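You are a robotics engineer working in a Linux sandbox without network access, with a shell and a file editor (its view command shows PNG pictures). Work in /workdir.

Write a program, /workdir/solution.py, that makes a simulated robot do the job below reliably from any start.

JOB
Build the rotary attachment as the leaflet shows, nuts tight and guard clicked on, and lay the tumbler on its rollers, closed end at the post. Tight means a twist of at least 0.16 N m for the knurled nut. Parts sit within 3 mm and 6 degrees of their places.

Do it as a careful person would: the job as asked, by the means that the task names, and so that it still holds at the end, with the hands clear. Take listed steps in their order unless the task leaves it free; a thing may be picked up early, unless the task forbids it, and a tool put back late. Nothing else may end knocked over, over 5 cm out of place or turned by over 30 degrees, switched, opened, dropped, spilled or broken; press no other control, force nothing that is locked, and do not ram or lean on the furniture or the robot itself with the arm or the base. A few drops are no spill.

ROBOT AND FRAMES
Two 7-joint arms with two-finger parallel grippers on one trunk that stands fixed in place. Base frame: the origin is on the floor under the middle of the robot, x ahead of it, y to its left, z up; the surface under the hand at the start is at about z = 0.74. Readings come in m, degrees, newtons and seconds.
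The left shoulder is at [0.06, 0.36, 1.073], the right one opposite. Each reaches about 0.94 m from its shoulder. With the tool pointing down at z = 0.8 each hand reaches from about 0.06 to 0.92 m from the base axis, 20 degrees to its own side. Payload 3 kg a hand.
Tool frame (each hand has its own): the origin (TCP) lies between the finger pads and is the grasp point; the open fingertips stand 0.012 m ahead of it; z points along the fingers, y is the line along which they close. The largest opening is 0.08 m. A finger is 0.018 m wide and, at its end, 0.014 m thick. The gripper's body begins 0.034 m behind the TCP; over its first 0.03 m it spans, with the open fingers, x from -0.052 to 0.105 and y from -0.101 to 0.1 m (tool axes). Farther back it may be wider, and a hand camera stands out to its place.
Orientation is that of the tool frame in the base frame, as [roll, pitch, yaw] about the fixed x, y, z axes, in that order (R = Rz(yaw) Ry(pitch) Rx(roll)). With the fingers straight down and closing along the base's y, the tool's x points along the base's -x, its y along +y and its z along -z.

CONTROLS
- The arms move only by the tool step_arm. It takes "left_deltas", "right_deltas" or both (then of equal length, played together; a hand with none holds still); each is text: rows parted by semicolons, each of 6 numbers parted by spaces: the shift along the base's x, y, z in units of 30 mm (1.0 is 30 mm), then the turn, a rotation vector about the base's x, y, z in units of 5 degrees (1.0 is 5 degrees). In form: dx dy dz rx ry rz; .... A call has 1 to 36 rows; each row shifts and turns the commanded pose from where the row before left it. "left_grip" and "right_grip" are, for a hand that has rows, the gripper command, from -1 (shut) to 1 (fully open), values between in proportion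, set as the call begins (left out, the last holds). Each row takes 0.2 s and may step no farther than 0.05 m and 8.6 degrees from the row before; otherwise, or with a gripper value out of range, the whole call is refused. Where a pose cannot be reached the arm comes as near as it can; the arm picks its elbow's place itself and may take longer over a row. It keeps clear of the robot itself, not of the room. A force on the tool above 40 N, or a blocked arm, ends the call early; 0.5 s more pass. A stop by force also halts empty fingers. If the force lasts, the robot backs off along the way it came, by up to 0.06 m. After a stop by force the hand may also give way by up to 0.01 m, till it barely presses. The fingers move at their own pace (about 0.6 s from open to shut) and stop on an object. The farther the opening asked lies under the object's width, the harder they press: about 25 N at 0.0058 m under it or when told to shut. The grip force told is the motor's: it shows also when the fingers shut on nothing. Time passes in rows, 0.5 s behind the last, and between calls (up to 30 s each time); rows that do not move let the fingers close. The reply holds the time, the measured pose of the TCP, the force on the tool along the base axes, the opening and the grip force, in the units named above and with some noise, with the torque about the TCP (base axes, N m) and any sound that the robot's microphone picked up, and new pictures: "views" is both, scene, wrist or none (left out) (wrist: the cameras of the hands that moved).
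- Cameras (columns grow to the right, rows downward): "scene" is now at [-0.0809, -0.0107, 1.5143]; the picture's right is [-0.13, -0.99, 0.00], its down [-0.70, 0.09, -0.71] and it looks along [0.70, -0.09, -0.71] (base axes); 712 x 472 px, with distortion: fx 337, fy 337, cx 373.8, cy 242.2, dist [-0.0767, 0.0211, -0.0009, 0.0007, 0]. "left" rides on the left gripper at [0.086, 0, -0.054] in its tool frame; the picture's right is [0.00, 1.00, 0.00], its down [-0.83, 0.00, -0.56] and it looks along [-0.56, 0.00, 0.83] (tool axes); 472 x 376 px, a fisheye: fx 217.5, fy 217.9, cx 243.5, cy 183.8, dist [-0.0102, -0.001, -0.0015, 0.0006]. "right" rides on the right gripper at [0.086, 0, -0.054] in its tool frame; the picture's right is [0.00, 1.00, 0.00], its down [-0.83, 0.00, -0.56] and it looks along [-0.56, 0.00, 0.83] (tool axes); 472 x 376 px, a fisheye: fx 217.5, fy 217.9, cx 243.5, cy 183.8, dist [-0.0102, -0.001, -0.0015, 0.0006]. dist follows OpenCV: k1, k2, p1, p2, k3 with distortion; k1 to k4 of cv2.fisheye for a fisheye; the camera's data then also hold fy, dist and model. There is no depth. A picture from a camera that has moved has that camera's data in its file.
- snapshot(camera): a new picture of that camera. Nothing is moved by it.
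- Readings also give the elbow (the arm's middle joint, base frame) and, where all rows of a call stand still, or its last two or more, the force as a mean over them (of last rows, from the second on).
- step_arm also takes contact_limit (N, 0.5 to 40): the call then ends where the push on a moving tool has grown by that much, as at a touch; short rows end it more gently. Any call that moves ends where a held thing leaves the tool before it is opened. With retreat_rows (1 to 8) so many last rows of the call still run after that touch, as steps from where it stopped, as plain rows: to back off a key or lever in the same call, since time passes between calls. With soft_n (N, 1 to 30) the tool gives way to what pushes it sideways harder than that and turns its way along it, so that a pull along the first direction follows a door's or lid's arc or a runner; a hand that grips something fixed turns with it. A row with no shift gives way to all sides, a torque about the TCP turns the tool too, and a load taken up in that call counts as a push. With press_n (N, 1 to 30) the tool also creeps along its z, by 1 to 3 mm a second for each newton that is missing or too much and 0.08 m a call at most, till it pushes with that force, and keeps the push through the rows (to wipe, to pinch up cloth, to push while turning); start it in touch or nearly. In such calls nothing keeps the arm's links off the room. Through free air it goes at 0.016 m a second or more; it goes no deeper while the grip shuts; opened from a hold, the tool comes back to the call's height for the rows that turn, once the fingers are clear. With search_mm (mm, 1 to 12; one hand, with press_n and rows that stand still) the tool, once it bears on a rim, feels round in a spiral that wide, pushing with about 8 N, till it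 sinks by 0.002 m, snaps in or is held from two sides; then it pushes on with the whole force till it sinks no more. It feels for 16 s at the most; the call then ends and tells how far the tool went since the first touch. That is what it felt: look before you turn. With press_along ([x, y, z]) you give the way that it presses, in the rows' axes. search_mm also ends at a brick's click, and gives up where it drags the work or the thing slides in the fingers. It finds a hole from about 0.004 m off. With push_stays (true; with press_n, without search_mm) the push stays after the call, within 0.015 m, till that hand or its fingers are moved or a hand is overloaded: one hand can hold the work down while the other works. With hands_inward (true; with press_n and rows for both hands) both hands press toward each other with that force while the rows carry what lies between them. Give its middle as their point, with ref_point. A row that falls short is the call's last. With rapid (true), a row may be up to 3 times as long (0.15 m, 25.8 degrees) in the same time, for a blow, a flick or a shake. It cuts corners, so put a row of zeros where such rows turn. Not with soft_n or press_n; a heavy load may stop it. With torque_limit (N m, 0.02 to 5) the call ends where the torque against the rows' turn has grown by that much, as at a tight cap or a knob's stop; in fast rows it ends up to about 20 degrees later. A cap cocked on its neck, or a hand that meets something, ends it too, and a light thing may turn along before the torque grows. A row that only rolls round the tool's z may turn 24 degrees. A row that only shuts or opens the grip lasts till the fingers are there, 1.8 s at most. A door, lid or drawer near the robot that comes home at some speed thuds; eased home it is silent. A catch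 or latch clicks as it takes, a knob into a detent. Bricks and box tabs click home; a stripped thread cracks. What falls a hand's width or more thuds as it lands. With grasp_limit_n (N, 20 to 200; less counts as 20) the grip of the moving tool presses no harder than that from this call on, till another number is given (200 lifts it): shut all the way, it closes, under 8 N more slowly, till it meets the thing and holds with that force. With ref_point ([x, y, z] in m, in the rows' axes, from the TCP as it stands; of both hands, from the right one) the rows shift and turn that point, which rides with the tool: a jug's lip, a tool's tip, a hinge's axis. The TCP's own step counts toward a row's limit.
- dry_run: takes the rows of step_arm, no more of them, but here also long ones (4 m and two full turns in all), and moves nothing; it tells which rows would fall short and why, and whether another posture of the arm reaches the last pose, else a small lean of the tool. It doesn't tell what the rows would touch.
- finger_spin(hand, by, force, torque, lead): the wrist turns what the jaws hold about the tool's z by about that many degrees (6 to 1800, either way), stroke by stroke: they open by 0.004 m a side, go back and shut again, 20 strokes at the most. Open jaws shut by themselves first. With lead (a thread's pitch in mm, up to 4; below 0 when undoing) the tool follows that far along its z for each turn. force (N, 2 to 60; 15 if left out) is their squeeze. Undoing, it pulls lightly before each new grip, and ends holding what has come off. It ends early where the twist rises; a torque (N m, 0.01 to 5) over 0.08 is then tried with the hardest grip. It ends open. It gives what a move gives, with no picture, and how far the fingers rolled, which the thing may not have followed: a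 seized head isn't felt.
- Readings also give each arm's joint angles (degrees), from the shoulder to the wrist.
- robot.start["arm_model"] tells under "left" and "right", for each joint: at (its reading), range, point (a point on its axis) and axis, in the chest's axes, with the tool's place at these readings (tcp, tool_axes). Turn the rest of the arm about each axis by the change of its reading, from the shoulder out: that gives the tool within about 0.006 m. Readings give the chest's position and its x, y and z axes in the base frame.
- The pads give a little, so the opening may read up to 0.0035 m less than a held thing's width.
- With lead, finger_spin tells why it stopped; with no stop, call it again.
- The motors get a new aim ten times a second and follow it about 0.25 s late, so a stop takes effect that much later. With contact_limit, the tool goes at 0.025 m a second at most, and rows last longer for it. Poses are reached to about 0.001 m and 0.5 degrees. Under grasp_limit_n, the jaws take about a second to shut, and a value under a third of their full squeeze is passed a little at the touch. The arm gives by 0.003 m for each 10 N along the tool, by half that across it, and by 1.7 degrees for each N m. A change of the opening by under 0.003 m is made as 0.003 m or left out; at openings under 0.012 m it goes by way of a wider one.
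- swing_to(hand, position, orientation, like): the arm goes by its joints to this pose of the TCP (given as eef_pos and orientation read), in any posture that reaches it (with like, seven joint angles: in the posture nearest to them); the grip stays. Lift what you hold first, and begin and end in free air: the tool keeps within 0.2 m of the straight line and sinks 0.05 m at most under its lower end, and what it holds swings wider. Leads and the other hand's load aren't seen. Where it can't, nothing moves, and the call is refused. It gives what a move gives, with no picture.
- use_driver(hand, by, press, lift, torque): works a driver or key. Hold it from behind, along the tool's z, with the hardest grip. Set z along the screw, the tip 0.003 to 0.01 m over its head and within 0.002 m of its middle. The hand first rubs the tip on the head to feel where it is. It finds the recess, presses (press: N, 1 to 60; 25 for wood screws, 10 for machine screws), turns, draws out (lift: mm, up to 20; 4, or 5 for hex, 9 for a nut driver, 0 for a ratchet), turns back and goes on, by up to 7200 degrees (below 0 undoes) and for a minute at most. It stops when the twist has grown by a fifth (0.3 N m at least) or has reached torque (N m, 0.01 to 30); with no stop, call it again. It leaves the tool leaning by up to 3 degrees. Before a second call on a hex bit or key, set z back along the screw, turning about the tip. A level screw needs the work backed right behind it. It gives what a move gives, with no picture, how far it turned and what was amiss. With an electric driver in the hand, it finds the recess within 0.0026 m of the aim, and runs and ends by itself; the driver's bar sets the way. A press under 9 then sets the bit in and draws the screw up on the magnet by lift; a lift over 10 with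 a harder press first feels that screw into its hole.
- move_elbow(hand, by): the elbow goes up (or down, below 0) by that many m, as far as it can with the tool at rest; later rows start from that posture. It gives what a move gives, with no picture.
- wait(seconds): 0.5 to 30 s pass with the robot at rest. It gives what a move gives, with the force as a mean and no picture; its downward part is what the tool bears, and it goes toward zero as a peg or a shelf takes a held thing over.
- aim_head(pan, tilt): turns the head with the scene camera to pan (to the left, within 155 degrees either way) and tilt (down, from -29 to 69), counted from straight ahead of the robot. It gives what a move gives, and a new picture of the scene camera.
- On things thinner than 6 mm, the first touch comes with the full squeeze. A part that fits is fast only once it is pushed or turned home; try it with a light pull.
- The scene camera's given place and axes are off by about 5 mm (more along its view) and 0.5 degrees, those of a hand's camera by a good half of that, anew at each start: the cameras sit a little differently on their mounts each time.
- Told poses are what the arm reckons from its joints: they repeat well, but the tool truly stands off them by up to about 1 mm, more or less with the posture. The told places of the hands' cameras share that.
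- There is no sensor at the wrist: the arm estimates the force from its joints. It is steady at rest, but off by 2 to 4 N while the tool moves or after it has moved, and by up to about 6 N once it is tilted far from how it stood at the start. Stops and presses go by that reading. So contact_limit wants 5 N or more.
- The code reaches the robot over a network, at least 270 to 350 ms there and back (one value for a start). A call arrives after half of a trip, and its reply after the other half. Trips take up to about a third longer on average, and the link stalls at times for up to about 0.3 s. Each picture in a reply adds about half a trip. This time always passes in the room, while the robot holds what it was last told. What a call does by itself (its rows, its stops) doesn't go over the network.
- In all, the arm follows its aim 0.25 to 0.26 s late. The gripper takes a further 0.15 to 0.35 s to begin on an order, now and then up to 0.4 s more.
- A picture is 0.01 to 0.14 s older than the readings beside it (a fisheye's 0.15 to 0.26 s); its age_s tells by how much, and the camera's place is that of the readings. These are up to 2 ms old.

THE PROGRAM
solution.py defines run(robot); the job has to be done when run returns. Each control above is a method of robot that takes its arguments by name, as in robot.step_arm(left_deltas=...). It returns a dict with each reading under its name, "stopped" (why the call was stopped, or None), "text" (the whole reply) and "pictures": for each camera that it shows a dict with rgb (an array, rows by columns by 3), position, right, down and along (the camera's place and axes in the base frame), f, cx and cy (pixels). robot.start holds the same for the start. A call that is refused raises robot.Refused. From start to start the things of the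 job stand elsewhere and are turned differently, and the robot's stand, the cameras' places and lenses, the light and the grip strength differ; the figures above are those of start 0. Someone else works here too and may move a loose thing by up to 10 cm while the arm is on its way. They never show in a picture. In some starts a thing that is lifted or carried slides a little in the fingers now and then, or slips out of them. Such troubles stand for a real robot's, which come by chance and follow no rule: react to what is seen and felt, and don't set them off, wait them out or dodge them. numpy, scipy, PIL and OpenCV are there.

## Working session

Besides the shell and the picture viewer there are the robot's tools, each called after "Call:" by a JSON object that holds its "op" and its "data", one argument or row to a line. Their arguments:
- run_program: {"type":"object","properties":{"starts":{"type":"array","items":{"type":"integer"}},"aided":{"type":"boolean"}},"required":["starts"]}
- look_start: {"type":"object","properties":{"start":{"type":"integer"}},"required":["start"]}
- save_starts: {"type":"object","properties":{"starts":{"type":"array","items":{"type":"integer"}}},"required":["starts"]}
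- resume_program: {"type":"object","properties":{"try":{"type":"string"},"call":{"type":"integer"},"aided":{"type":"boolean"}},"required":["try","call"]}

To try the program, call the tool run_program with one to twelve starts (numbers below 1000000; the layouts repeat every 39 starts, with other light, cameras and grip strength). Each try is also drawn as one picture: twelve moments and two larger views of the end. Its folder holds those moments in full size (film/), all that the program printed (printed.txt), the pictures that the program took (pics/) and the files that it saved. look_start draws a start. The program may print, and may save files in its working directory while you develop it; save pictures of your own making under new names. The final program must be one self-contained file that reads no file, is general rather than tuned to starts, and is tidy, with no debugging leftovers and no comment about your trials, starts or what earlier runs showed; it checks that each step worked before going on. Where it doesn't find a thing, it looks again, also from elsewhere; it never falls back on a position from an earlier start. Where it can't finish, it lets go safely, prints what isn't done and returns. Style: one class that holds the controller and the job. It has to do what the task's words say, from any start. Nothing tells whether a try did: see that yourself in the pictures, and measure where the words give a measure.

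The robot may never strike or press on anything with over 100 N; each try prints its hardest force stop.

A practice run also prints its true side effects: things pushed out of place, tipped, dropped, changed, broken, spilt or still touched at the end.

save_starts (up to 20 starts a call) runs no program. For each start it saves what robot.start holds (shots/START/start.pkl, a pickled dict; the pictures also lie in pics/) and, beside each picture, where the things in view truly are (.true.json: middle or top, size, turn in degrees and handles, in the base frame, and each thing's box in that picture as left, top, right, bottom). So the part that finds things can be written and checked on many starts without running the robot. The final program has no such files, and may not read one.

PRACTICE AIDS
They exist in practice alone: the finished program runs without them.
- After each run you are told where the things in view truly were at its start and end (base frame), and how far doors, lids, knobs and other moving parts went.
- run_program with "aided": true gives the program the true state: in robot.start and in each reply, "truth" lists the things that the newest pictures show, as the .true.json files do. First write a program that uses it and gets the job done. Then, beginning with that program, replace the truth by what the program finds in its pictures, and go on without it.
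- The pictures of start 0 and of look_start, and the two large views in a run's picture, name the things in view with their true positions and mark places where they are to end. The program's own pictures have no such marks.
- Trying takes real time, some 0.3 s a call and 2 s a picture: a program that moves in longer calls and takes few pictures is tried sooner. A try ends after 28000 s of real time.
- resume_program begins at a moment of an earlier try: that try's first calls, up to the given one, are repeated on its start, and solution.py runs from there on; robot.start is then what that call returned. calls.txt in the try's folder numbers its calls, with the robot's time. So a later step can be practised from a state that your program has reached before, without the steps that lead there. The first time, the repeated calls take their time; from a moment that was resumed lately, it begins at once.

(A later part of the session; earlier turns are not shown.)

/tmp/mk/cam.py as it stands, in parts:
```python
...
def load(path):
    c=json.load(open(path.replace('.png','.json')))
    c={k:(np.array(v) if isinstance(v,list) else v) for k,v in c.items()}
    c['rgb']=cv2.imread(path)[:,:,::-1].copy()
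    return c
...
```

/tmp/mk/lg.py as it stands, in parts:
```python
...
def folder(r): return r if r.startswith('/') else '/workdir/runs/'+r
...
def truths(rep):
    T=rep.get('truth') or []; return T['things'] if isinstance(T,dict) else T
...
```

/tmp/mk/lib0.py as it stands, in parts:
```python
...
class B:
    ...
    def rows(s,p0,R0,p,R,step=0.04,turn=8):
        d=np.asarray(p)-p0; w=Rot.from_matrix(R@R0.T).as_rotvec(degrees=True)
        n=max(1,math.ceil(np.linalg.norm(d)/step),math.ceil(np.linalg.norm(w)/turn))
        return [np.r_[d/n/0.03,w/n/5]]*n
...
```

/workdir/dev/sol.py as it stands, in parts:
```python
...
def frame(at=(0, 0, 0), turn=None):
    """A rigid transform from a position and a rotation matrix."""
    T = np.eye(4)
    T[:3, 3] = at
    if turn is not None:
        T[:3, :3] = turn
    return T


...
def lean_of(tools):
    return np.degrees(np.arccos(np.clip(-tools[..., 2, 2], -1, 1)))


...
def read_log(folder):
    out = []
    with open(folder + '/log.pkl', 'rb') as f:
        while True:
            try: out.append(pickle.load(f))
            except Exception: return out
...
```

View /workdir/dev/m.png

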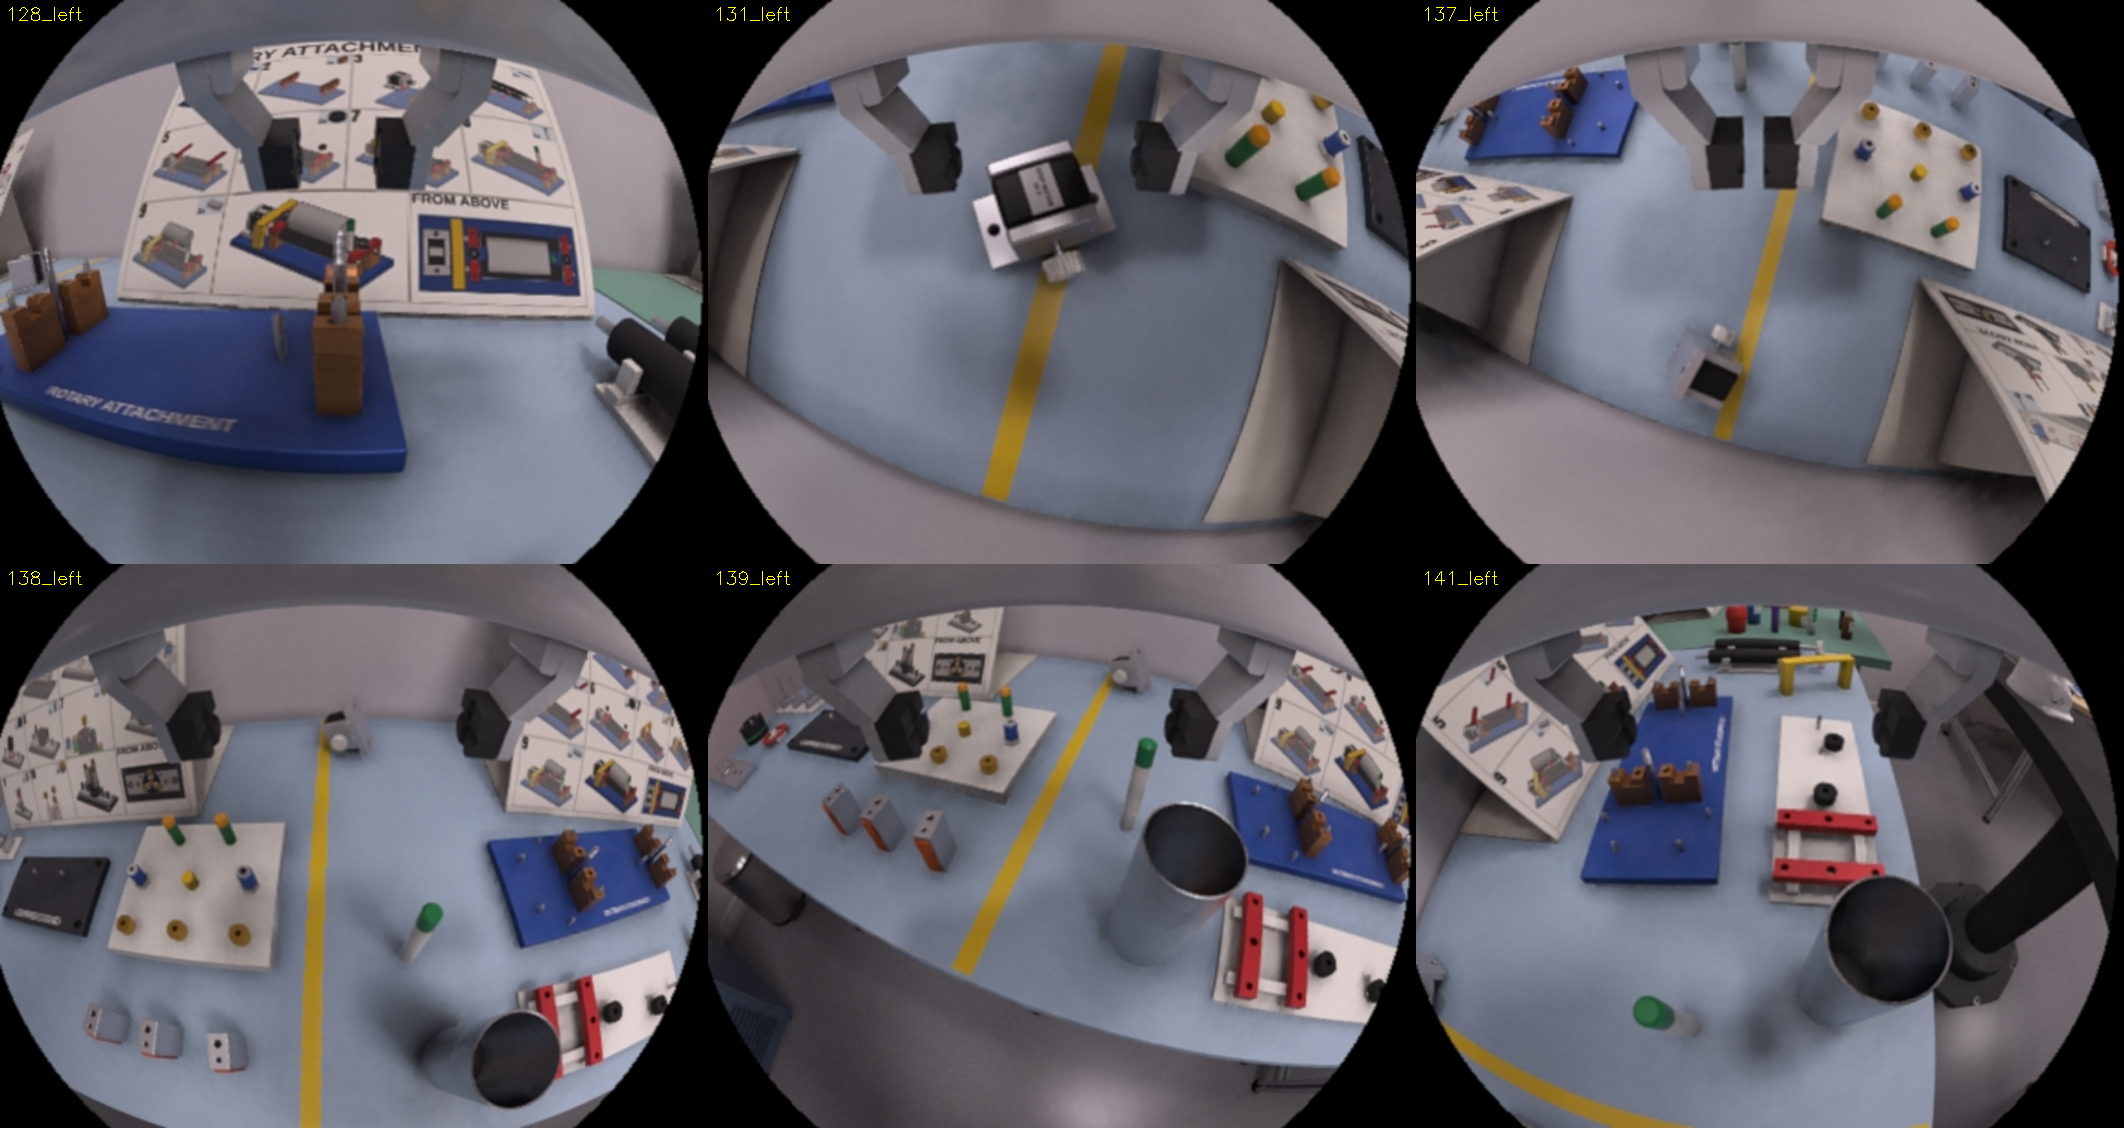

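```bash
cd /workdir/runs/029_start219; awk '$2>430 && $2<580' calls.txt | awk '{printf "%s:%s ", $1,$2}'; echo; ls pics | grep png | tr '\n' ' ' | sed 's/.png//g' | cut -c600-1600; echo; cd ../029_start212;  awk '$2>425 && $2<615' calls.txt | awk '{printf "%s:%s ", $1,$2}'; echo; ls pics | grep png | tr '\n' ' ' | sed 's/.png//g' | cut -c400-1400
```

```text
138:431.3 139:433.0 140:435.0 141:443.6 142:444.7 143:446.2 144:448.9 145:450.4 146:454.1 147:456.1 148:457.6 149:463.0 150:464.1 151:465.6 152:471.1 153:472.1 154:473.6 155:479.0 156:480.1 157:481.4 158:486.9 159:488.0 160:489.4 161:490.4 162:491.7 163:493.7 164:495.2 165:500.6 166:501.7 167:503.1 168:508.6 169:509.7 170:511.1 171:516.5 172:517.6 173:519.0 174:524.5 175:525.6 176:527.1 177:528.1 178:532.6 179:534.7 180:536.1 181:538.2 182:540.4 183:541.9 184:544.6 185:546.0 186:549.7 187:551.7 188:553.5 189:554.9 190:557.0 191:564.3 192:565.8 193:568.1 194:569.6 195:573.3 196:574.8 197:578.6 
left 224_left 229_left 230_left 236_left 242_left 246_left 251_left 257_left 262_left 267_left 273_left 278_left 282_left 288_left 293_left 295_left 296_left 300_left 301_left 309_left 310_left 316_left 322_left 327_left 331_left 336_left 341_left 346_left 351_left 356_left 361_left 366_left 371_left 376_left 381_left 386_left 391_left 397_left 402_left 407_left 412_left 417_left 422_left 428_left 433_left 435_left 436_left 440_left 441_left 445_left 452_left 453_left 457_left 458_left 462_left 463_left 464_left 465_left 467_left 472_left 474_left 475_left 477_left 482_left 

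124:426.4 125:428.5 126:433.7 127:435.5 128:436.8 129:439.8 130:444.5 131:446.0 132:448.9 133:452.9 134:459.5 135:464.3 136:468.9 137:470.4 138:473.1 139:474.5 140:478.6 141:480.7 142:482.9 143:484.7 144:486.7 145:495.0 146:497.8 147:502.5 148:504.0 149:506.9 150:510.8 151:519.4 152:524.0 153:531.5 154:535.8 155:537.4 156:540.0 157:541.8 158:543.3 159:545.3 160:549.6 161:552.8 162:554.4 163:555.6 164:560.3 165:561.9 166:564.8 167:568.7 168:577.0 169:581.7 170:586.6 171:591.9 172:593.5 173:596.1 174:597.5 175:602.2 176:604.2 177:606.4 178:608.1 179:610.2 
35_left 138_right 142_right 144_right 148_right 149_right 153_right 155_right 159_right 160_right 162_right 163_right 164_right 167_right 168_right 169_right 170_right 171_right 176_right 180_right 181_right 183_right 184_right 186_right 187_right 188_right 189_right 192_left 197_left 198_left 199_left 202_left 203_left 205_left 206_left 207_left 208_left 211_right 215_right 219_right 220_right 225_right 229_right 230_right 232_right 238_right 243_right 248_right 253_right 259_right 263_right 268_right 274_right 278_right 282_right 284_right 287_right 294_right 295_right 299_right 307_right 309_right 311_right 317_right 323_right 327_right 332_right 337_right 343_right 347_right 352_right 356_right 361_right 365_right 370_right 372_right 374_right 378_right 379_right 384_right 393_left 395_right 399_right 400_right 404_right 406_right 407_right 408_right 410_right 414_right 416_right 417_right 418_right 419_right 424_right 
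```

```bash
cd /workdir; cat > dev/pp.py <<'E'
import cv2,numpy as np,json,sys,glob,os
# pp.py RUN a z scale cols [crop l,t,r,b] : montage of the pictures numbered a..z of a run without log
r,a,z,s,cols=sys.argv[1],int(sys.argv[2]),int(sys.argv[3]),float(sys.argv[4]),int(sys.argv[5])
crop=eval(sys.argv[6]) if len(sys.argv)>6 else None
ims=[]
for f in sorted(glob.glob(f'/workdir/runs/{r}/pics/*.png')):
    n=os.path.basename(f)[:-4]
    if a<=int(n[:3])<=z and 'scene' not in n:
        im=cv2.imread(f)[::-1,::-1].copy()
        if crop: im=im[crop[1]:crop[3],crop[0]:crop[2]]
        im=cv2.resize(im,None,fx=s,fy=s,interpolation=cv2.INTER_CUBIC); cv2.putText(im,n,(5,20),0,.6,(0,255,255),1); ims.append(im)
        j=json.load(open(f[:-3]+'json')); print(n,j['position'],j['along'])
ims+=[ims[0]*0]*(-len(ims)%cols)
cv2.imwrite('/workdir/dev/m.png',np.vstack([np.hstack(ims[i:i+cols]) for i in range(0,len(ims),cols)]))
E
python dev/pp.py 029_start219 170 240 2 4 "(110,30,350,250)"
```

```text
170_left [0.7745, -0.0435, 0.9271] [-0.0718, 0.0011, -0.9974]
174_left [0.774, -0.0435, 0.947] [-0.0731, 0.0003, -0.9974]
176_left [0.5547, 0.0492, 0.8847] [0.3811, 0.005, -0.9246]
181_left [0.6536, 0.1295, 0.8997] [0.4498, 0.0021, -0.8931]
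198_left [0.6544, 0.1283, 0.8993] [0.4503, 0.002, -0.8929]
219_left [0.5936, 0.3105, 0.8765] [0.12, -0.4356, -0.8921]
220_left [0.5676, 0.3156, 0.8547] [0.3378, -0.5724, -0.7472]
224_left [0.7033, 0.2193, 0.8811] [0.1793, -0.6351, -0.7514]
229_left [0.7001, 0.2213, 0.919] [0.1858, -0.6397, -0.7459]
230_left [0.711, 0.0473, 0.9076] [0.1012, 0.5505, -0.8287]
236_left [0.7118, 0.0447, 0.8722] [0.0969, 0.5514, -0.8286]
```

View /workdir/dev/m.png

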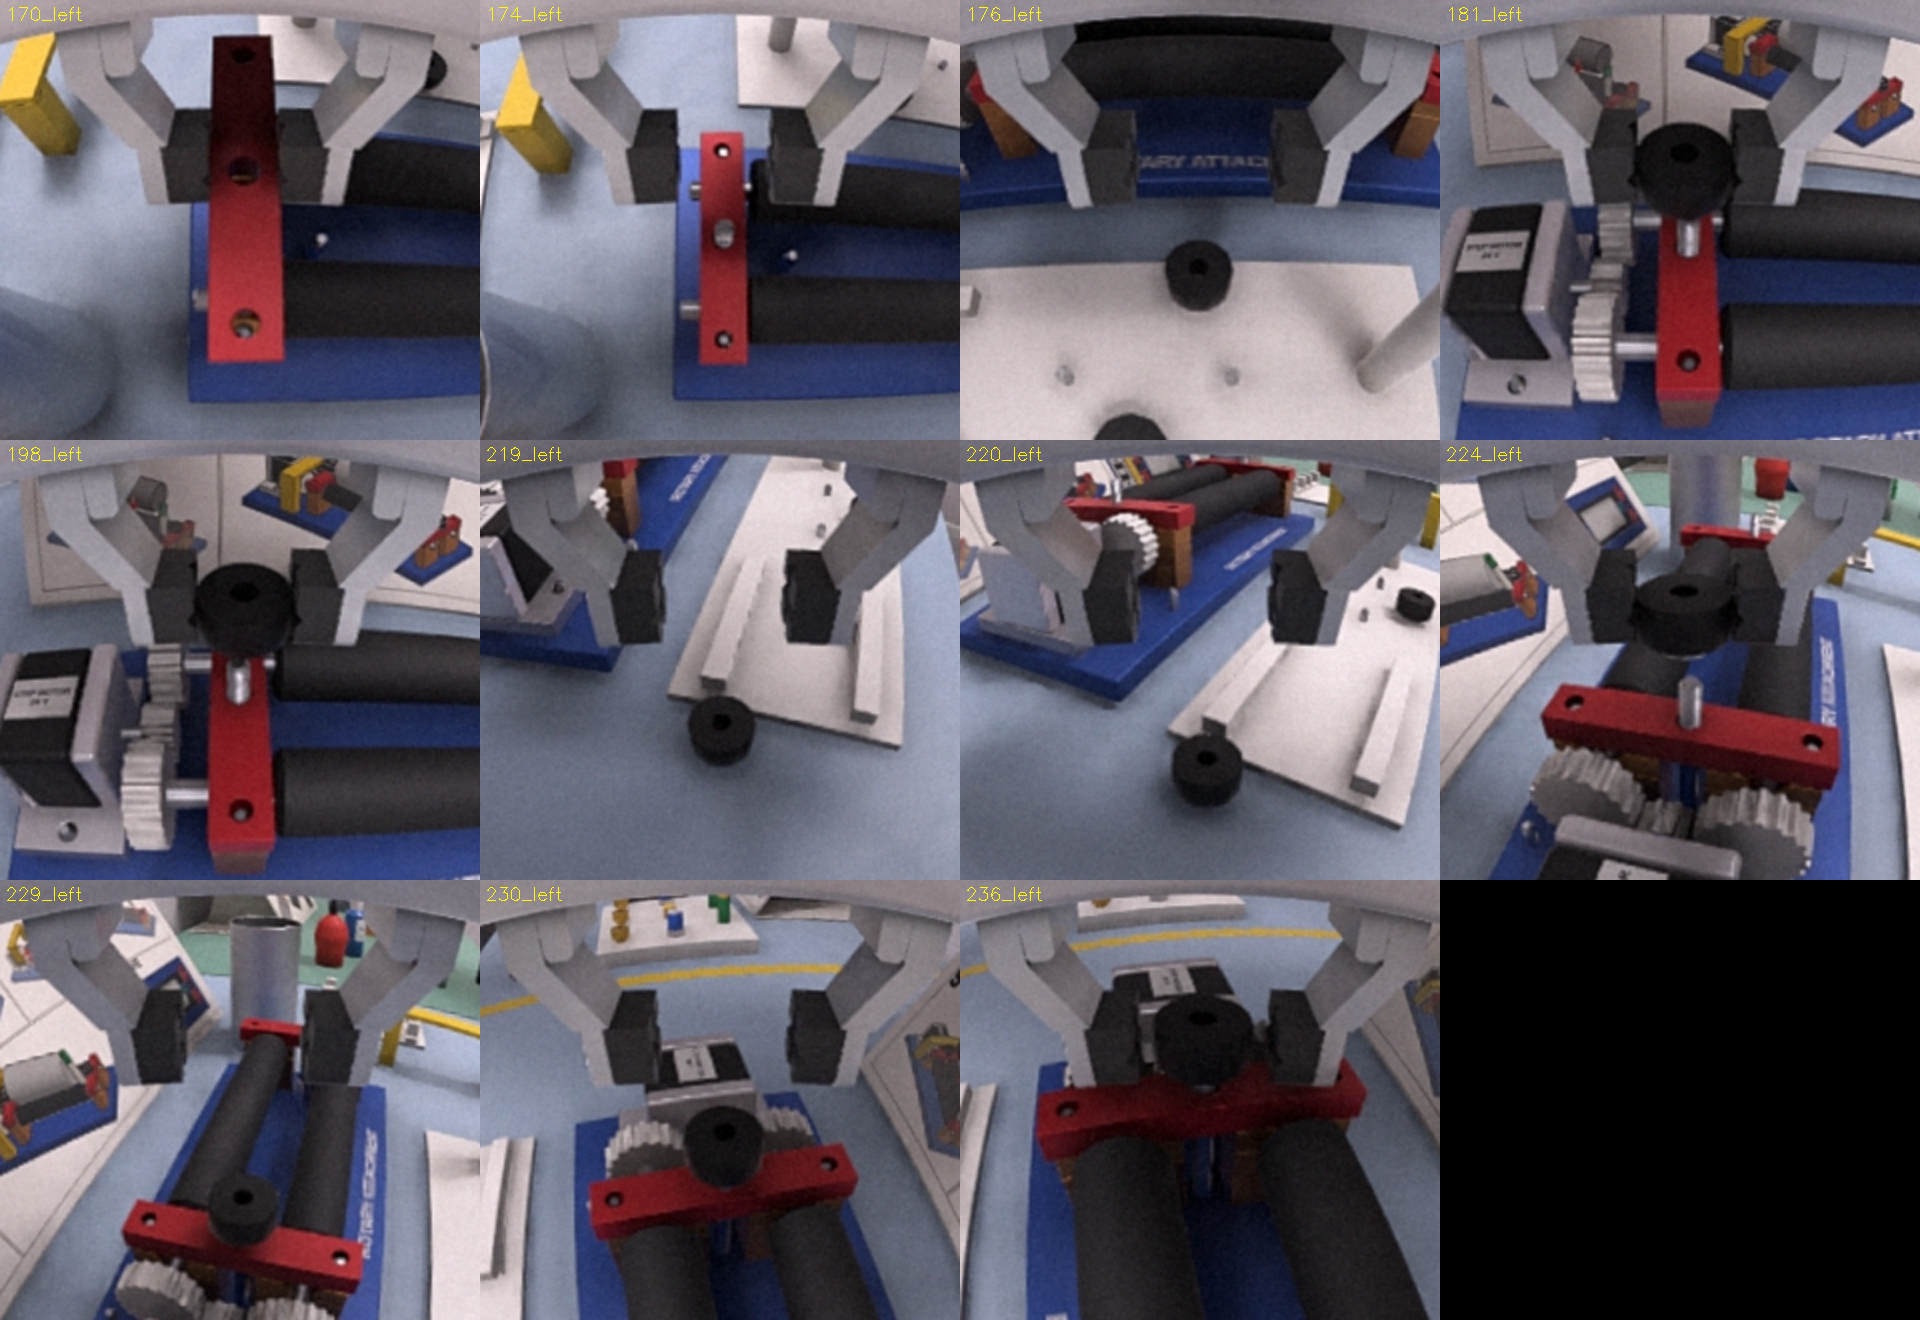

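```bash
cd /workdir; python dev/pp.py 029_start212 162 210 0.8 6
```

```text
162_right [0.501, 0.0596, 0.8681] [0.6603, -0.0859, -0.7462]
163_right [0.5218, 0.1183, 0.908] [0.4028, -0.3928, -0.8267]
164_right [0.5226, -0.0235, 0.9085] [0.3987, 0.398, -0.8262]
167_right [0.4367, 0.0479, 0.9724] [0.5664, -0.0001, -0.8242]
168_right [0.5402, -0.0995, 0.973] [0.1906, 0.53, -0.8263]
169_right [0.5126, 0.0981, 0.9063] [0.3968, -0.3935, -0.8293]
170_right [0.5122, -0.0439, 0.9052] [0.4022, 0.3992, -0.8239]
171_right [0.643, -0.0345, 0.8793] [-0.3788, 0.3953, -0.8367]
176_right [0.8322, 0.0005, 0.9049] [-0.4417, 0.0544, -0.8955]
180_right [0.8323, 0.0015, 0.9263] [-0.4493, 0.0538, -0.8917]
181_right [0.5106, 0.1066, 0.8764] [0.5624, -0.0636, -0.8245]
183_right [0.5252, 0.168, 0.9078] [0.3988, -0.3944, -0.828]
184_right [0.5255, 0.0261, 0.9084] [0.3998, 0.396, -0.8266]
186_right [0.4405, 0.0975, 0.9721] [0.5636, -0.0031, -0.8261]
187_right [0.5421, -0.0502, 0.9725] [0.1962, 0.5283, -0.8261]
188_right [0.529, 0.1247, 0.8998] [0.4013, -0.3963, -0.8257]
189_right [0.5285, -0.0181, 0.9001] [0.4012, 0.399, -0.8246]
192_left [0.4996, 0.0685, 0.8693] [0.5655, 0.0007, -0.8247]
197_left [0.5, 0.0686, 0.8701] [0.5647, 0.0031, -0.8253]
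198_left [0.5002, 0.0691, 0.8698] [0.5647, -0.0004, -0.8254]
199_left [0.5284, 0.124, 0.8992] [0.3974, -0.3942, -0.8286]
202_left [0.5284, 0.1241, 0.8992] [0.3978, -0.3938, -0.8286]
203_left [0.5288, -0.0186, 0.8993] [0.398, 0.3985, -0.8263]
205_left [0.4429, 0.0527, 0.9714] [0.5646, 0.0026, -0.8253]
206_left [0.5458, -0.0942, 0.972] [0.1921, 0.5259, -0.8286]
207_left [0.5382, 0.0964, 0.9001] [0.4009, -0.3933, -0.8274]
208_left [0.5387, -0.0459, 0.8995] [0.3995, 0.4007, -0.8245]
```

View /workdir/dev/m.png

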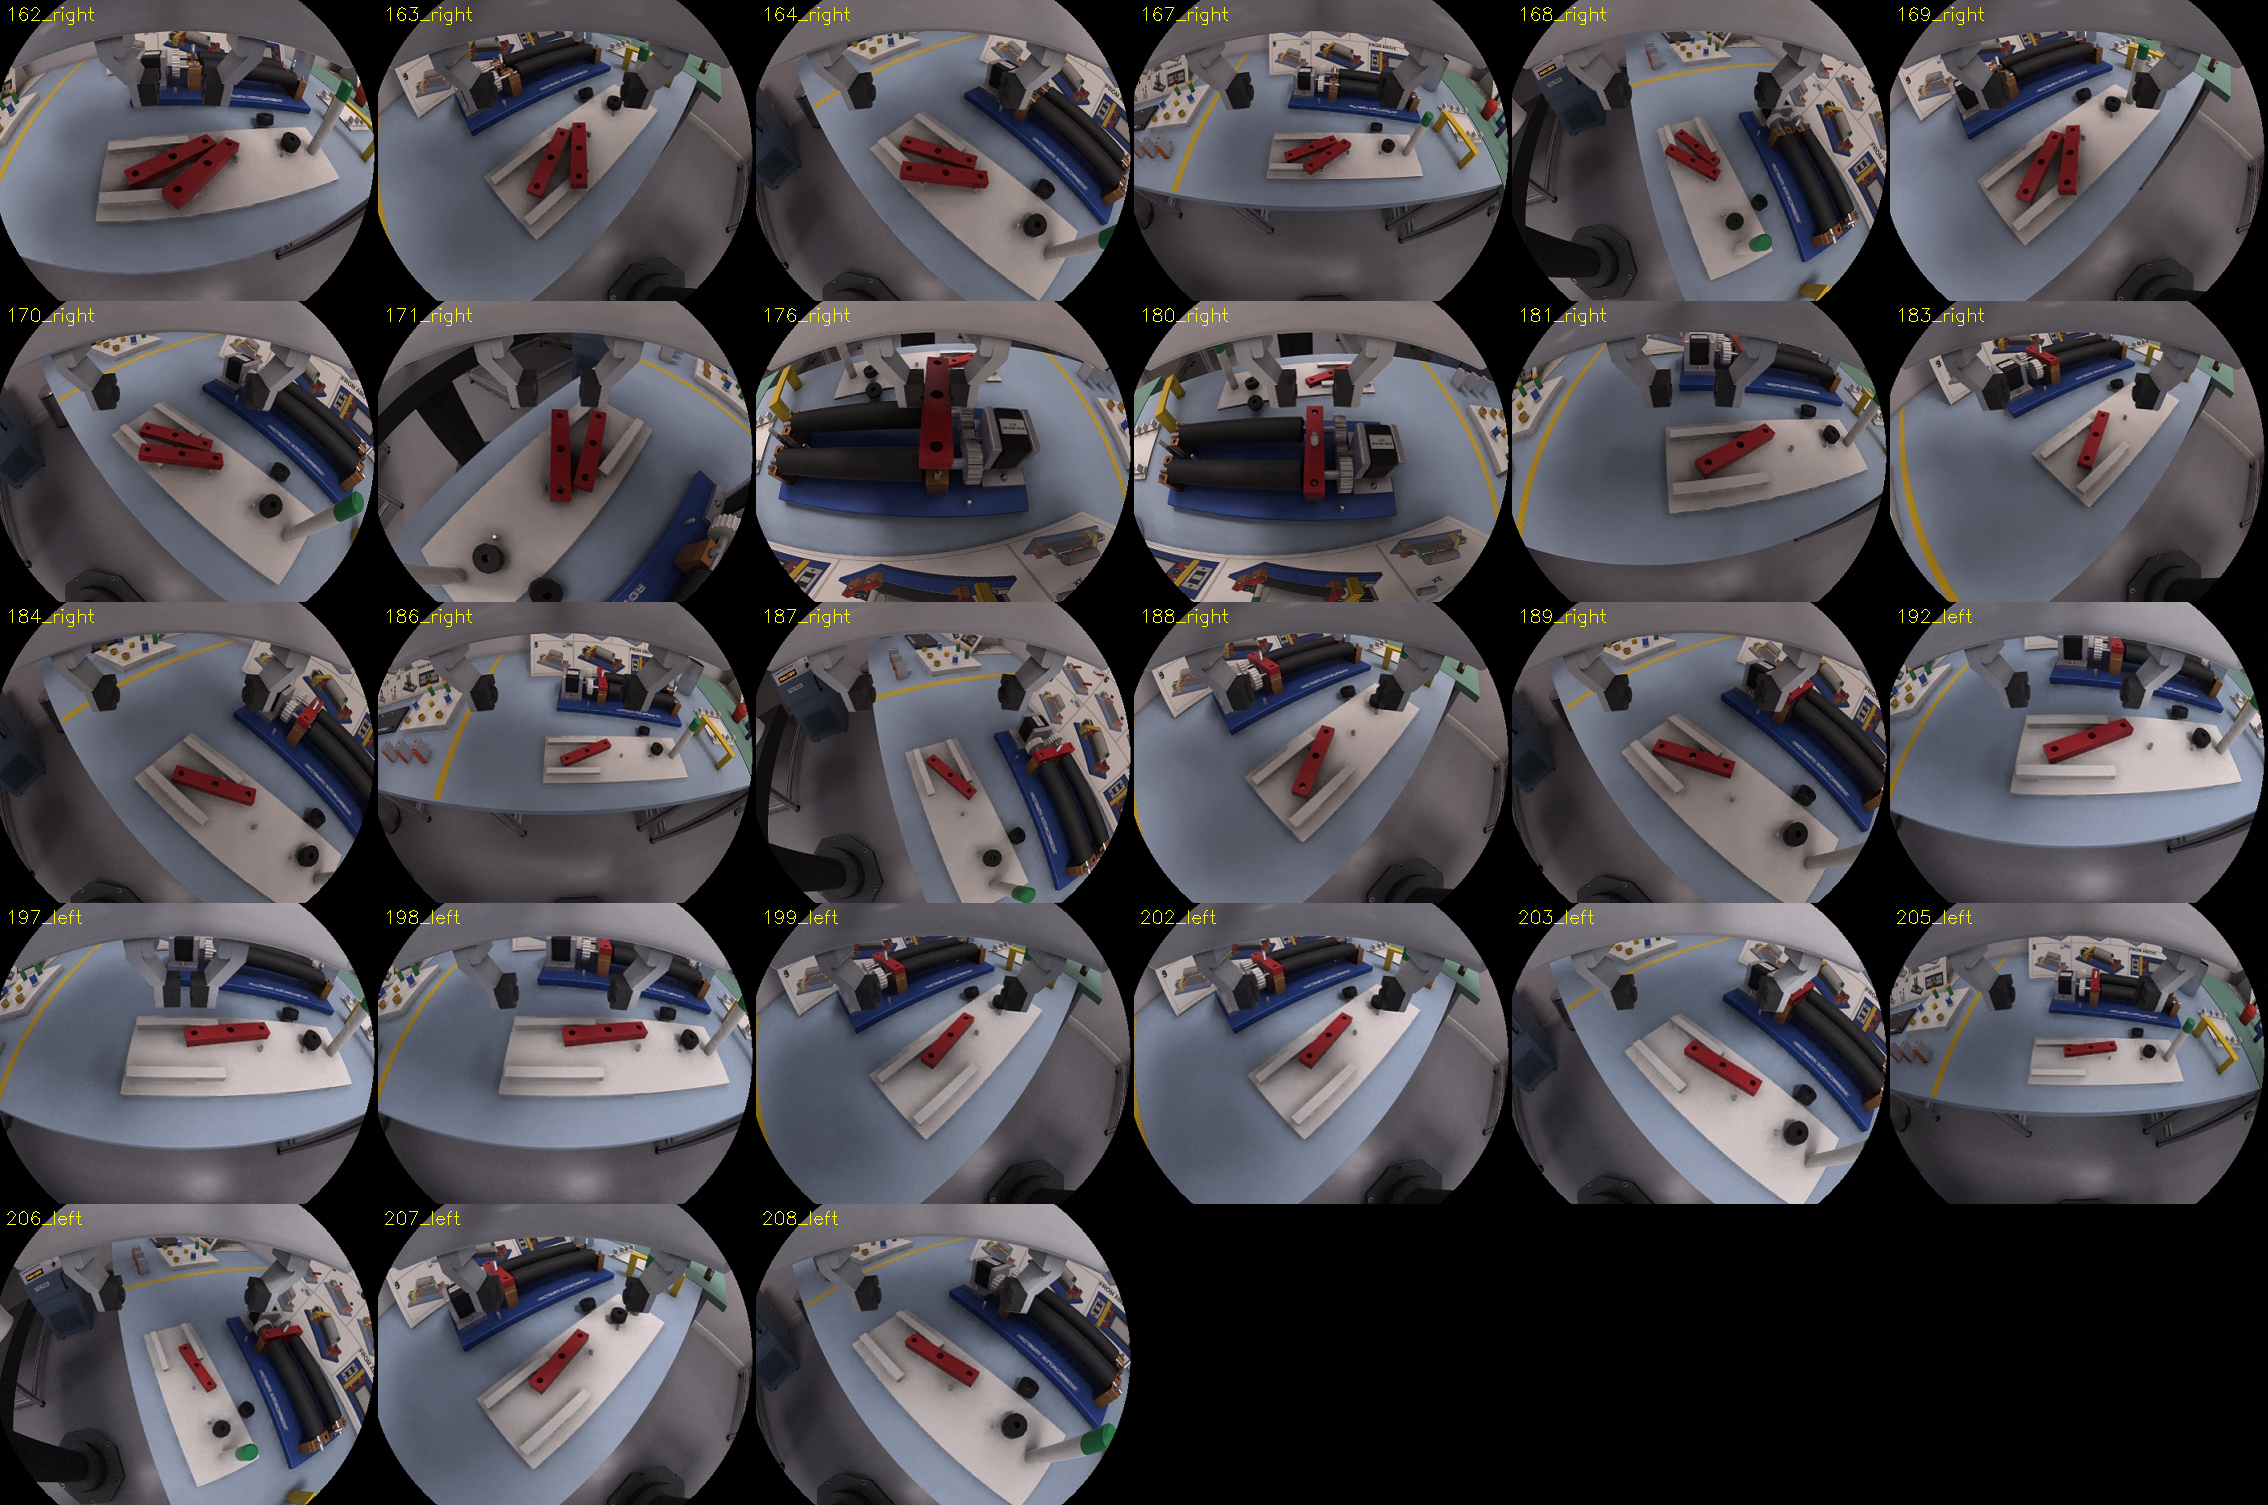

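```bash
cd /workdir/dev && cat > nt.py <<'E'
from lg import *
import lg,re
for s in sys.argv[2:]:
    r=f'{sys.argv[1]}_start{s}'; L=read_log(folder(r)); rows=[]; 
    for i,e in enumerate(L):
        if 'tighten' not in e['stack']:
            if rows:
                print(s,' | '.join(rows[-5:])); rows=[]
            continue
        k=e['kw']; p=e['reply']; h='left' if 'left_deltas' in k else 'right'
        if 'twist' in e['stack'] and 'rapid' in k and 'views' not in k:
            d=np.sum([[float(v) for v in w.split()] for w in k[h+'_deltas'].split(';')],0)
            cur='%d%s Tz%.2f g%.0f'%(-d[5]*5,'L' if 'torque_limit' in k else '',p[h+'_wrist_torque'][2],p[h+'_gripper_force'])+(' STOP' if p.get('stopped') else '')
            pos=np.array(p[h+'_eef_pos']); last=p.get('stopped') or ''
        if 'twist' in e['stack'] and 'views' in k:
            n=[t for t in truths(p) if t['name']=='knurled nut' and np.linalg.norm(np.array(t['centre'])-pos)<0.03]
            rows.append(cur+(' y%.0f'%n[0]['yaw'] if n else ' y?'))
    del L
print(last)
E
python nt.py 028 196 197 198 199 200 201 202 203 204 205 206 207
```

```text
Traceback (most recent call last):
  File "/workdir/dev/nt.py", line 1, in <module>
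    from lg import *
  File "/workdir/dev/lg.py", line 1, in <module>
    from off import *
  File "/workdir/dev/off.py", line 2, in <module>
    from sol import *
  File "/workdir/dev/sol.py", line 16, in <module>
    from scipy import ndimage
  File "/workdir/dev/nt.py", line 3, in <module>
    for s in sys.argv[2:]:
             ^^^
NameError: name 'sys' is not defined. Did you forget to import 'sys'?
```

```bash
cd /workdir/dev && mv nt.py nut_check.py && rm -f __pycache__/nt.* && python nut_check.py 028 196 197 198 199 200 201 202 203 204 205 206 207
```

```text
196 269 Tz-0.01 g10 y104 | 269L Tz-0.03 g23 y-166 | 270L Tz-0.19 g23 STOP y159 | 100 Tz-0.01 g23 y148 | 49L Tz-0.23 g23 STOP y148
196 139 Tz-0.04 g8 y-108 | 140L Tz-0.12 g23 y111 | 140L Tz-0.08 g24 STOP y-8 | 99 Tz-0.13 g23 y-12 | 50L Tz-0.34 g23 STOP y-12
197 270 Tz-0.29 g15 y-94 | 270L Tz-0.50 g32 y-3 | 270L Tz-0.06 g32 STOP y-8 | 99 Tz-0.01 g32 y-54 | 49L Tz-0.13 g32 STOP y-54
197 270 Tz0.00 g12 y-6 | 269L Tz-0.01 g32 y84 | 270L Tz0.00 g32 STOP y61 | 99 Tz0.07 g32 y38 | 50L Tz0.28 g32 STOP y37
198 270 Tz-0.18 g8 y126 | 269L Tz-0.10 g29 y-144 | 270L Tz-0.21 g30 STOP y-155 | 100 Tz0.07 g30 y-180 | 49L Tz-0.31 g30 STOP y-179
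198 270 Tz-0.02 g9 y135 | 269L Tz-0.19 g30 y-135 | 270L Tz-0.08 g30 STOP y-167 | 99 Tz-0.16 g30 y-178 | 50L Tz-0.16 g30 STOP y-178
199 270 Tz0.15 g10 y-8 | 269L Tz-0.01 g25 y81 | 269L Tz0.07 g26 STOP y3 | 100 Tz0.32 g25 y-14 | 50L Tz0.31 g25 STOP y-15
199 149 Tz-0.08 g7 y-116 | 150L Tz0.05 g26 y94 | 149L Tz-0.10 g25 STOP y-14 | 100 Tz0.16 g25 y-19 | 50L Tz0.28 g25 STOP y-19
200 269 Tz0.01 g11 y-75 | 269 Tz0.06 g11 y15 | 269L Tz0.03 g37 STOP y106 | 100 Tz0.30 g37 y56 | 50L Tz-0.05 g37 STOP y56
200 269 Tz-0.08 g12 y-55 | 269L Tz0.11 g37 y35 | 270L Tz-0.02 g36 STOP y24 | 100 Tz0.32 g37 y-17 | 50L Tz0.05 g37 STOP y-17
201 270L Tz-0.29 g27 STOP y-11 | 99 Tz-0.21 g28 y-112 | 50L Tz-0.05 g27 y-158 | 99 Tz0.11 g27 y169 | 49L Tz-0.03 g26 STOP y169
201 130L Tz0.04 g27 y-142 | 129L Tz0.01 g27 y88 | 130L Tz0.02 g26 STOP y70 | 99 Tz0.01 g28 y52 | 49L Tz-0.08 g27 STOP y52
202 269 Tz0.01 g12 y164 | 270 Tz-0.10 g12 y-106 | 269L Tz-0.01 g39 STOP y42 | 99 Tz0.06 g39 y-55 | 49L Tz-0.41 g39 STOP y-52
202 109 Tz-0.16 g15 y-98 | 110L Tz-0.09 g39 y151 | 109L Tz0.00 g39 STOP y44 | 100 Tz0.00 g39 y23 | 50L Tz-0.27 g39 STOP y23
203 270 Tz-0.07 g11 y-45 | 269 Tz0.22 g11 y44 | 269L Tz0.04 g38 STOP y-26 | 99 Tz0.04 g37 y-126 | 50L Tz0.30 g37 STOP y-167
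203 270 Tz0.09 g10 y-116 | 269 Tz-0.06 g11 y-25 | 269L Tz-0.04 g37 STOP y155 | 99 Tz-0.05 g37 y55 | 50L Tz0.06 g37 STOP y35
204 269 Tz-0.07 g20 y18 | 269 Tz-0.07 g24 y108 | 270L Tz0.09 g42 STOP y-157 | 100 Tz0.03 g42 y140 | 49L Tz-0.51 g42 STOP y140
204 269 Tz-0.14 g16 y45 | 270 Tz-0.10 g17 y134 | 269L Tz0.00 g41 STOP y89 | 100 Tz-0.02 g41 y-11 | 50L Tz-0.02 g41 STOP y-47
205 269 Tz-0.04 g9 y165 | 269L Tz-0.13 g28 y-105 | 270L Tz-0.09 g28 STOP y-158 | 100 Tz0.11 g28 y177 | 50L Tz-0.14 g28 STOP y177
205 269 Tz-0.10 g8 y-55 | 270 Tz-0.12 g9 y35 | 269L Tz-0.07 g28 STOP y127 | 100 Tz-0.08 g28 y85 | 50L Tz-0.19 g28 STOP y86
206 269 Tz0.08 g16 y133 | 269L Tz-0.08 g37 y-136 | 270L Tz-0.17 g37 STOP y168 | 100 Tz0.34 g37 y160 | 50L Tz-0.14 g37 STOP y160
206 270L Tz0.08 g38 STOP y-23 | 99 Tz0.01 g37 y-124 | 49L Tz-0.02 g37 y-173 | 99 Tz0.18 g37 y87 | 49L Tz-0.14 g37 STOP y87
207 270 Tz-0.12 g7 y-166 | 269L Tz0.13 g24 y-76 | 270L Tz0.05 g24 STOP y-95 | 100 Tz0.05 g24 y-129 | 50L Tz0.01 g24 STOP y-129
207 110 Tz-0.11 g9 y144 | 109L Tz0.03 g24 y35 | 109L Tz-0.03 g24 STOP y-33 | 99 Tz-0.04 g24 y-71 | 49L Tz-0.14 g24 STOP y-71
stopped in row 3 (left hand): the torque grew by the amount asked; the commanded pose is now the measured one
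```

```bash
cd /workdir/dev && cat > nut_check2.py <<'E'
from lg import *
import glob
for r in sorted(sum([glob.glob(f'/workdir/runs/{a}_start*') for a in sys.argv[1:]],[])):
    L=read_log(r); S=[]; heard=set()
    for i,e in enumerate(L):
        if 'tighten' not in e['stack']:
            if S and S[-1]['yaw'] is not None:
                tot=0
                for a,b in zip(S,S[1:]):
                    if a['yaw'] is None or b['yaw'] is None: b['d']=np.nan; tot+=b['made']; continue
                    b['d']=(a['yaw']-b['yaw']+30)%360-30; tot+=b['d']
                tot+=S[0]['made']; S[0]['d']=np.nan
                print(r[-3:],'g%.0f'%S[-1]['g'],'z%.4f'%S[-1]['z'],'tot%5.0f'%tot,'lean%2.0f'%S[-1]['lean'],' | '.join('%s%3.0f>%3.0f'%(s['tag'],s['made'],s['d']) for s in S[-5:]),heard or '')
            S=[]; heard=set(); continue
        k=e['kw']; p=e['reply']; h='left' if 'left_deltas' in k else 'right'
        if p.get('heard'): heard.add(str(p['heard']))
        if 'twist' in e['stack'] and 'rapid' in k:
            d=np.sum([[float(v) for v in w.split()] for w in k[h+'_deltas'].split(';')],0)
            if 'views' not in k:
                tag=('X' if p.get('stopped') else 'L') if 'torque_limit' in k else 'h' if p[h+'_gripper_force']>21 else 's'; g=p[h+'_gripper_force']; pos=np.array(p[h+'_eef_pos'])
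                lean=lean_of(Rotation.from_euler('xyz',p[h+'_orientation'],degrees=True).as_matrix())
            else:
                n=[t for t in truths(p) if t['name']=='knurled nut' and np.linalg.norm(np.array(t['centre'])-pos)<0.03]
                S.append(dict(tag=tag,g=g,made=d[5]*5,yaw=n[0]['yaw'] if n else None,z=n[0]['centre'][2] if n else 0,lean=lean))
    del L
E
python nut_check2.py 026 027 028
```

```text
172 g39 z0.8060 tot 2214 lean 0 s270>270 | L270>269 | X 13> 13 | h100> 43 | X  3> -1 
172 g39 z0.8060 tot 2213 lean15 s120>121 | L120>120 | X119>119 | h100> 50 | X  0>  0 
173 g27 z0.8060 tot 2203 lean 0 s270>271 | L270>270 | X 23> 23 | h100> 19 | X 15>  0 
173 g27 z0.8060 tot 2191 lean 0 X 30> 30 | h100> 99 | L 50> 50 | h100>100 | X 32> 24 
174 g33 z0.8060 tot 2207 lean 0 s270>271 | L270>271 | X 20> 23 | h100> 19 | X  8>  0 
174 g34 z0.8060 tot 2210 lean 0 s270>269 | L270>270 | X 10> 10 | h100> 43 | X  0>  1 
175 g35 z0.8060 tot 2207 lean 0 X108>108 | h100>100 | L 50> 50 | h100> 53 | X  1> -1 
175 g35 z0.8060 tot 2209 lean 0 X144>144 | h100>101 | L 50> 45 | h100> 21 | X  2>  0 
176 g40 z0.8060 tot 2061 lean 0 s270>271 | s270>269 | X 29> 30 | h100> 99 | X 40> 40 
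176 g40 z0.8060 tot 2180 lean 0 X 47> 48 | h100>100 | L 50> 50 | h100>100 | X  1>  2 
177 g40 z0.8060 tot 2219 lean 0 s270>271 | L270>270 | X  7>  8 | h100> 43 | X  0>  0 
177 g40 z0.8060 tot 2221 lean 0 s130>129 | L130>131 | X 94> 94 | h100> 43 | X  0>  0 
178 g27 z0.8060 tot 2215 lean 0 X109>109 | h100>100 | L 50> 50 | h100> 66 | X  0>  0 
178 g27 z0.8060 tot 2214 lean 0 s270>269 | s270>270 | X245>245 | h100> 82 | X  0>  0 
179 g37 z0.8060 tot 2178 lean 0 X 23> 23 | h100>100 | L 50> 50 | h100>100 | X  9>  8 
179 g37 z0.8060 tot 2216 lean 0 s270>270 | L270>270 | X 10> 10 | h100> 46 | X -0>  0 
180 g30 z0.8060 tot 2207 lean 0 s270>269 | L270>270 | X 23> 23 | h100> 24 | X  2>  0 
180 g30 z0.8060 tot 2203 lean 0 s100> 99 | L100>100 | X 65> 65 | h100> 45 | X 11>  1 
181 g36 z0.8060 tot 2209 lean 0 s270>270 | s270>270 | X224>223 | h100> 97 | X  2>  0 
181 g36 z0.8060 tot 2212 lean22 s130>129 | L130>130 | X129>129 | h100> 12 | X -0>  0 
182 g39 z0.8060 tot 2284 lean 0 h270>271 | L270>270 | X 54> 55 | h100> 66 | X  0>  0 
182 g39 z0.8060 tot 2214 lean 0 s270>270 | L270>270 | X 16> 16 | h100> 49 | X  4> -1 
183 g38 z0.8060 tot 2163 lean15 s120>121 | s120>120 | X112>112 | h100>100 | X 32> 31 
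183 g38 z0.8060 tot 2217 lean 0 s270>272 | L270>269 | X 20> 21 | h100> 30 | X  1>  0 
184 g36 z0.8060 tot 2215 lean 0 s270>270 | L270>270 | X  6>  6 | h100> 47 | X  0>  0 
184 g37 z0.8060 tot 2219 lean15 s130>129 | L130>130 | X118>119 | h100> 17 | X  1>  0 
186 g26 z0.8060 tot 2199 lean 0 s270>270 | L270>270 | X 42> 40 | h100>  2 | X  6> -2 
186 g26 z0.8060 tot 2201 lean 0 s100>101 | L100>100 | X 79> 80 | h100> 22 | X  3>  0 
187 g38 z0.8060 tot 2214 lean 0 s270>270 | L270>270 | X 11> 11 | h100> 40 | X -0>  0 
187 g38 z0.8060 tot 2048 lean 0 s270>270 | s270>270 | X 29> 28 | h100>100 | X 38> 38 
188 g25 z0.8060 tot 2198 lean 0 s270>271 | s270>271 | X270>269 | h100> 33 | X  1> -1 
188 g25 z0.8060 tot 2206 lean 0 s270>270 | L270>270 | X 29> 28 | h100> 18 | X  4>  0 
189 g35 z0.8060 tot 2213 lean 0 s270>270 | s270>272 | X249>250 | h100> 69 | X  1>  0 
189 g35 z0.8060 tot 2213 lean 0 X100>100 | h100>100 | L 50> 50 | h100> 67 | X  1>  0 
190 g41 z0.8060 tot 2218 lean 0 s270>271 | L270>271 | X 14> 13 | h100> 42 | X  1>  0 
190 g41 z0.8060 tot 2222 lean23 L 80> 50 | X 10> -1 | h 80>  4 | h 80>  1 | X  0>  0 
191 g36 z0.8060 tot 2213 lean 0 s270>270 | L270>270 | X  2>  2 | h100> 44 | X  1>  0 
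191 g36 z0.8060 tot 2214 lean 0 X 24> 24 | h100> 99 | L 50> 51 | h100> 59 | X  0>  0 
192 g33 z0.8060 tot 2207 lean 0 s270>270 | L270>270 | X  8>  8 | h100> 33 | X 11>  0 
192 g34 z0.8060 tot 2211 lean 0 s270>270 | L270>270 | X 12> 12 | h100> 39 | X  0>  0 
193 g25 z0.8060 tot 2206 lean23 L110>  0 | L110>  1 | L110>  0 | h100>  0 | X 12>  0 
193 g25 z0.8060 tot 2205 lean23 L100>100 | L100> 66 | X 15> -1 | h100>  2 | X 22>  0 
194 g21 z0.8060 tot 2198 lean 0 s270>270 | L270>270 | X 26> 25 | h100> 14 | X  7> -1 
194 g21 z0.8060 tot 2207 lean 0 s270>271 | L270>270 | X 16> 16 | h100> 30 | X  4>  0 
195 g25 z0.8060 tot 2204 lean 0 s270>271 | L270>270 | X 13> 19 | h100> 23 | X  6>  0 
195 g26 z0.8060 tot 2202 lean 0 s270>270 | L270>270 | X 21> 20 | h100> 19 | X  9>  0 
196 g23 z0.8060 tot 2202 lean 0 s270>270 | L270>270 | X 36> 35 | h100> 11 | X  3>  0 
196 g23 z0.8060 tot 2206 lean15 s140>139 | L140>141 | X130>119 | h100>  4 | X  1>  0 
197 g32 z0.8060 tot 2206 lean 0 s270>269 | L270>269 | X 10>  5 | h100> 46 | X  1>  0 
197 g32 z0.8060 tot 2208 lean 0 s270>271 | L270>270 | X 23> 23 | h100> 23 | X -0>  1 
198 g30 z0.8060 tot 2202 lean 0 s270>270 | L270>270 | X 11> 11 | h100> 25 | X  4> -1 
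198 g30 z0.8060 tot 2204 lean 0 s270>271 | L270>270 | X 33> 32 | h100> 11 | X 15>  0 
199 g25 z0.8060 tot 2261 lean 0 s270>271 | L270>271 | X 75> 78 | h100> 17 | X  1>  1 
199 g25 z0.8060 tot 2205 lean15 s150>150 | L150>150 | X109>108 | h100>  5 | X  0>  0 
200 g37 z0.8060 tot 2211 lean 0 s270>269 | s270>270 | X270>269 | h100> 50 | X  0>  0 
200 g37 z0.8060 tot 2212 lean 0 s270>270 | L270>270 | X 12> 11 | h100> 41 | X  0>  0 
201 g26 z0.8060 tot 2197 lean 0 X120>121 | h100>101 | L 50> 46 | h100> 33 | X  0>  0 
201 g27 z0.8060 tot 2201 lean15 L130>128 | L130>130 | X 14> 18 | h100> 18 | X  2>  0 
202 g39 z0.8060 tot 2198 lean 0 s270>270 | s270>270 | X213>212 | h100> 97 | X  1> -3 
202 g39 z0.8060 tot 2219 lean22 s110>112 | L110>111 | X110>107 | h100> 21 | X  0>  0 
203 g37 z0.8060 tot 2103 lean 0 s270>270 | s270>271 | X 71> 70 | h100>100 | X 41> 41 
203 g37 z0.8060 tot 2177 lean 0 s270>270 | s270>269 | X180>180 | h100>100 | X 22> 20 
204 g42 z0.8060 tot 2219 lean 0 s270>270 | h270>270 | X265>265 | h100> 63 | X  1>  0 
204 g41 z0.8060 tot 2071 lean 0 s270>270 | s270>271 | X 46> 45 | h100>100 | X 35> 36 
205 g28 z0.8060 tot 2224 lean 0 s270>269 | L270>270 | X 53> 53 | h100> 25 | X  1>  0 
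205 g28 z0.8060 tot 2202 lean 0 s270>270 | s270>270 | X268>268 | h100> 42 | X  2> -1 
206 g37 z0.8060 tot 2211 lean 0 s270>263 | L270>269 | X 57> 56 | h100>  8 | X  4>  0 
206 g37 z0.8060 tot 2199 lean 0 X 57> 58 | h100>101 | L 50> 49 | h100>100 | X  7>  0 
207 g24 z0.8060 tot 2200 lean 0 s270>271 | L270>270 | X 19> 19 | h100> 34 | X  2>  0 
207 g24 z0.8060 tot 2199 lean 0 s110>111 | L110>109 | X 68> 68 | h100> 38 | X  7>  0 
```

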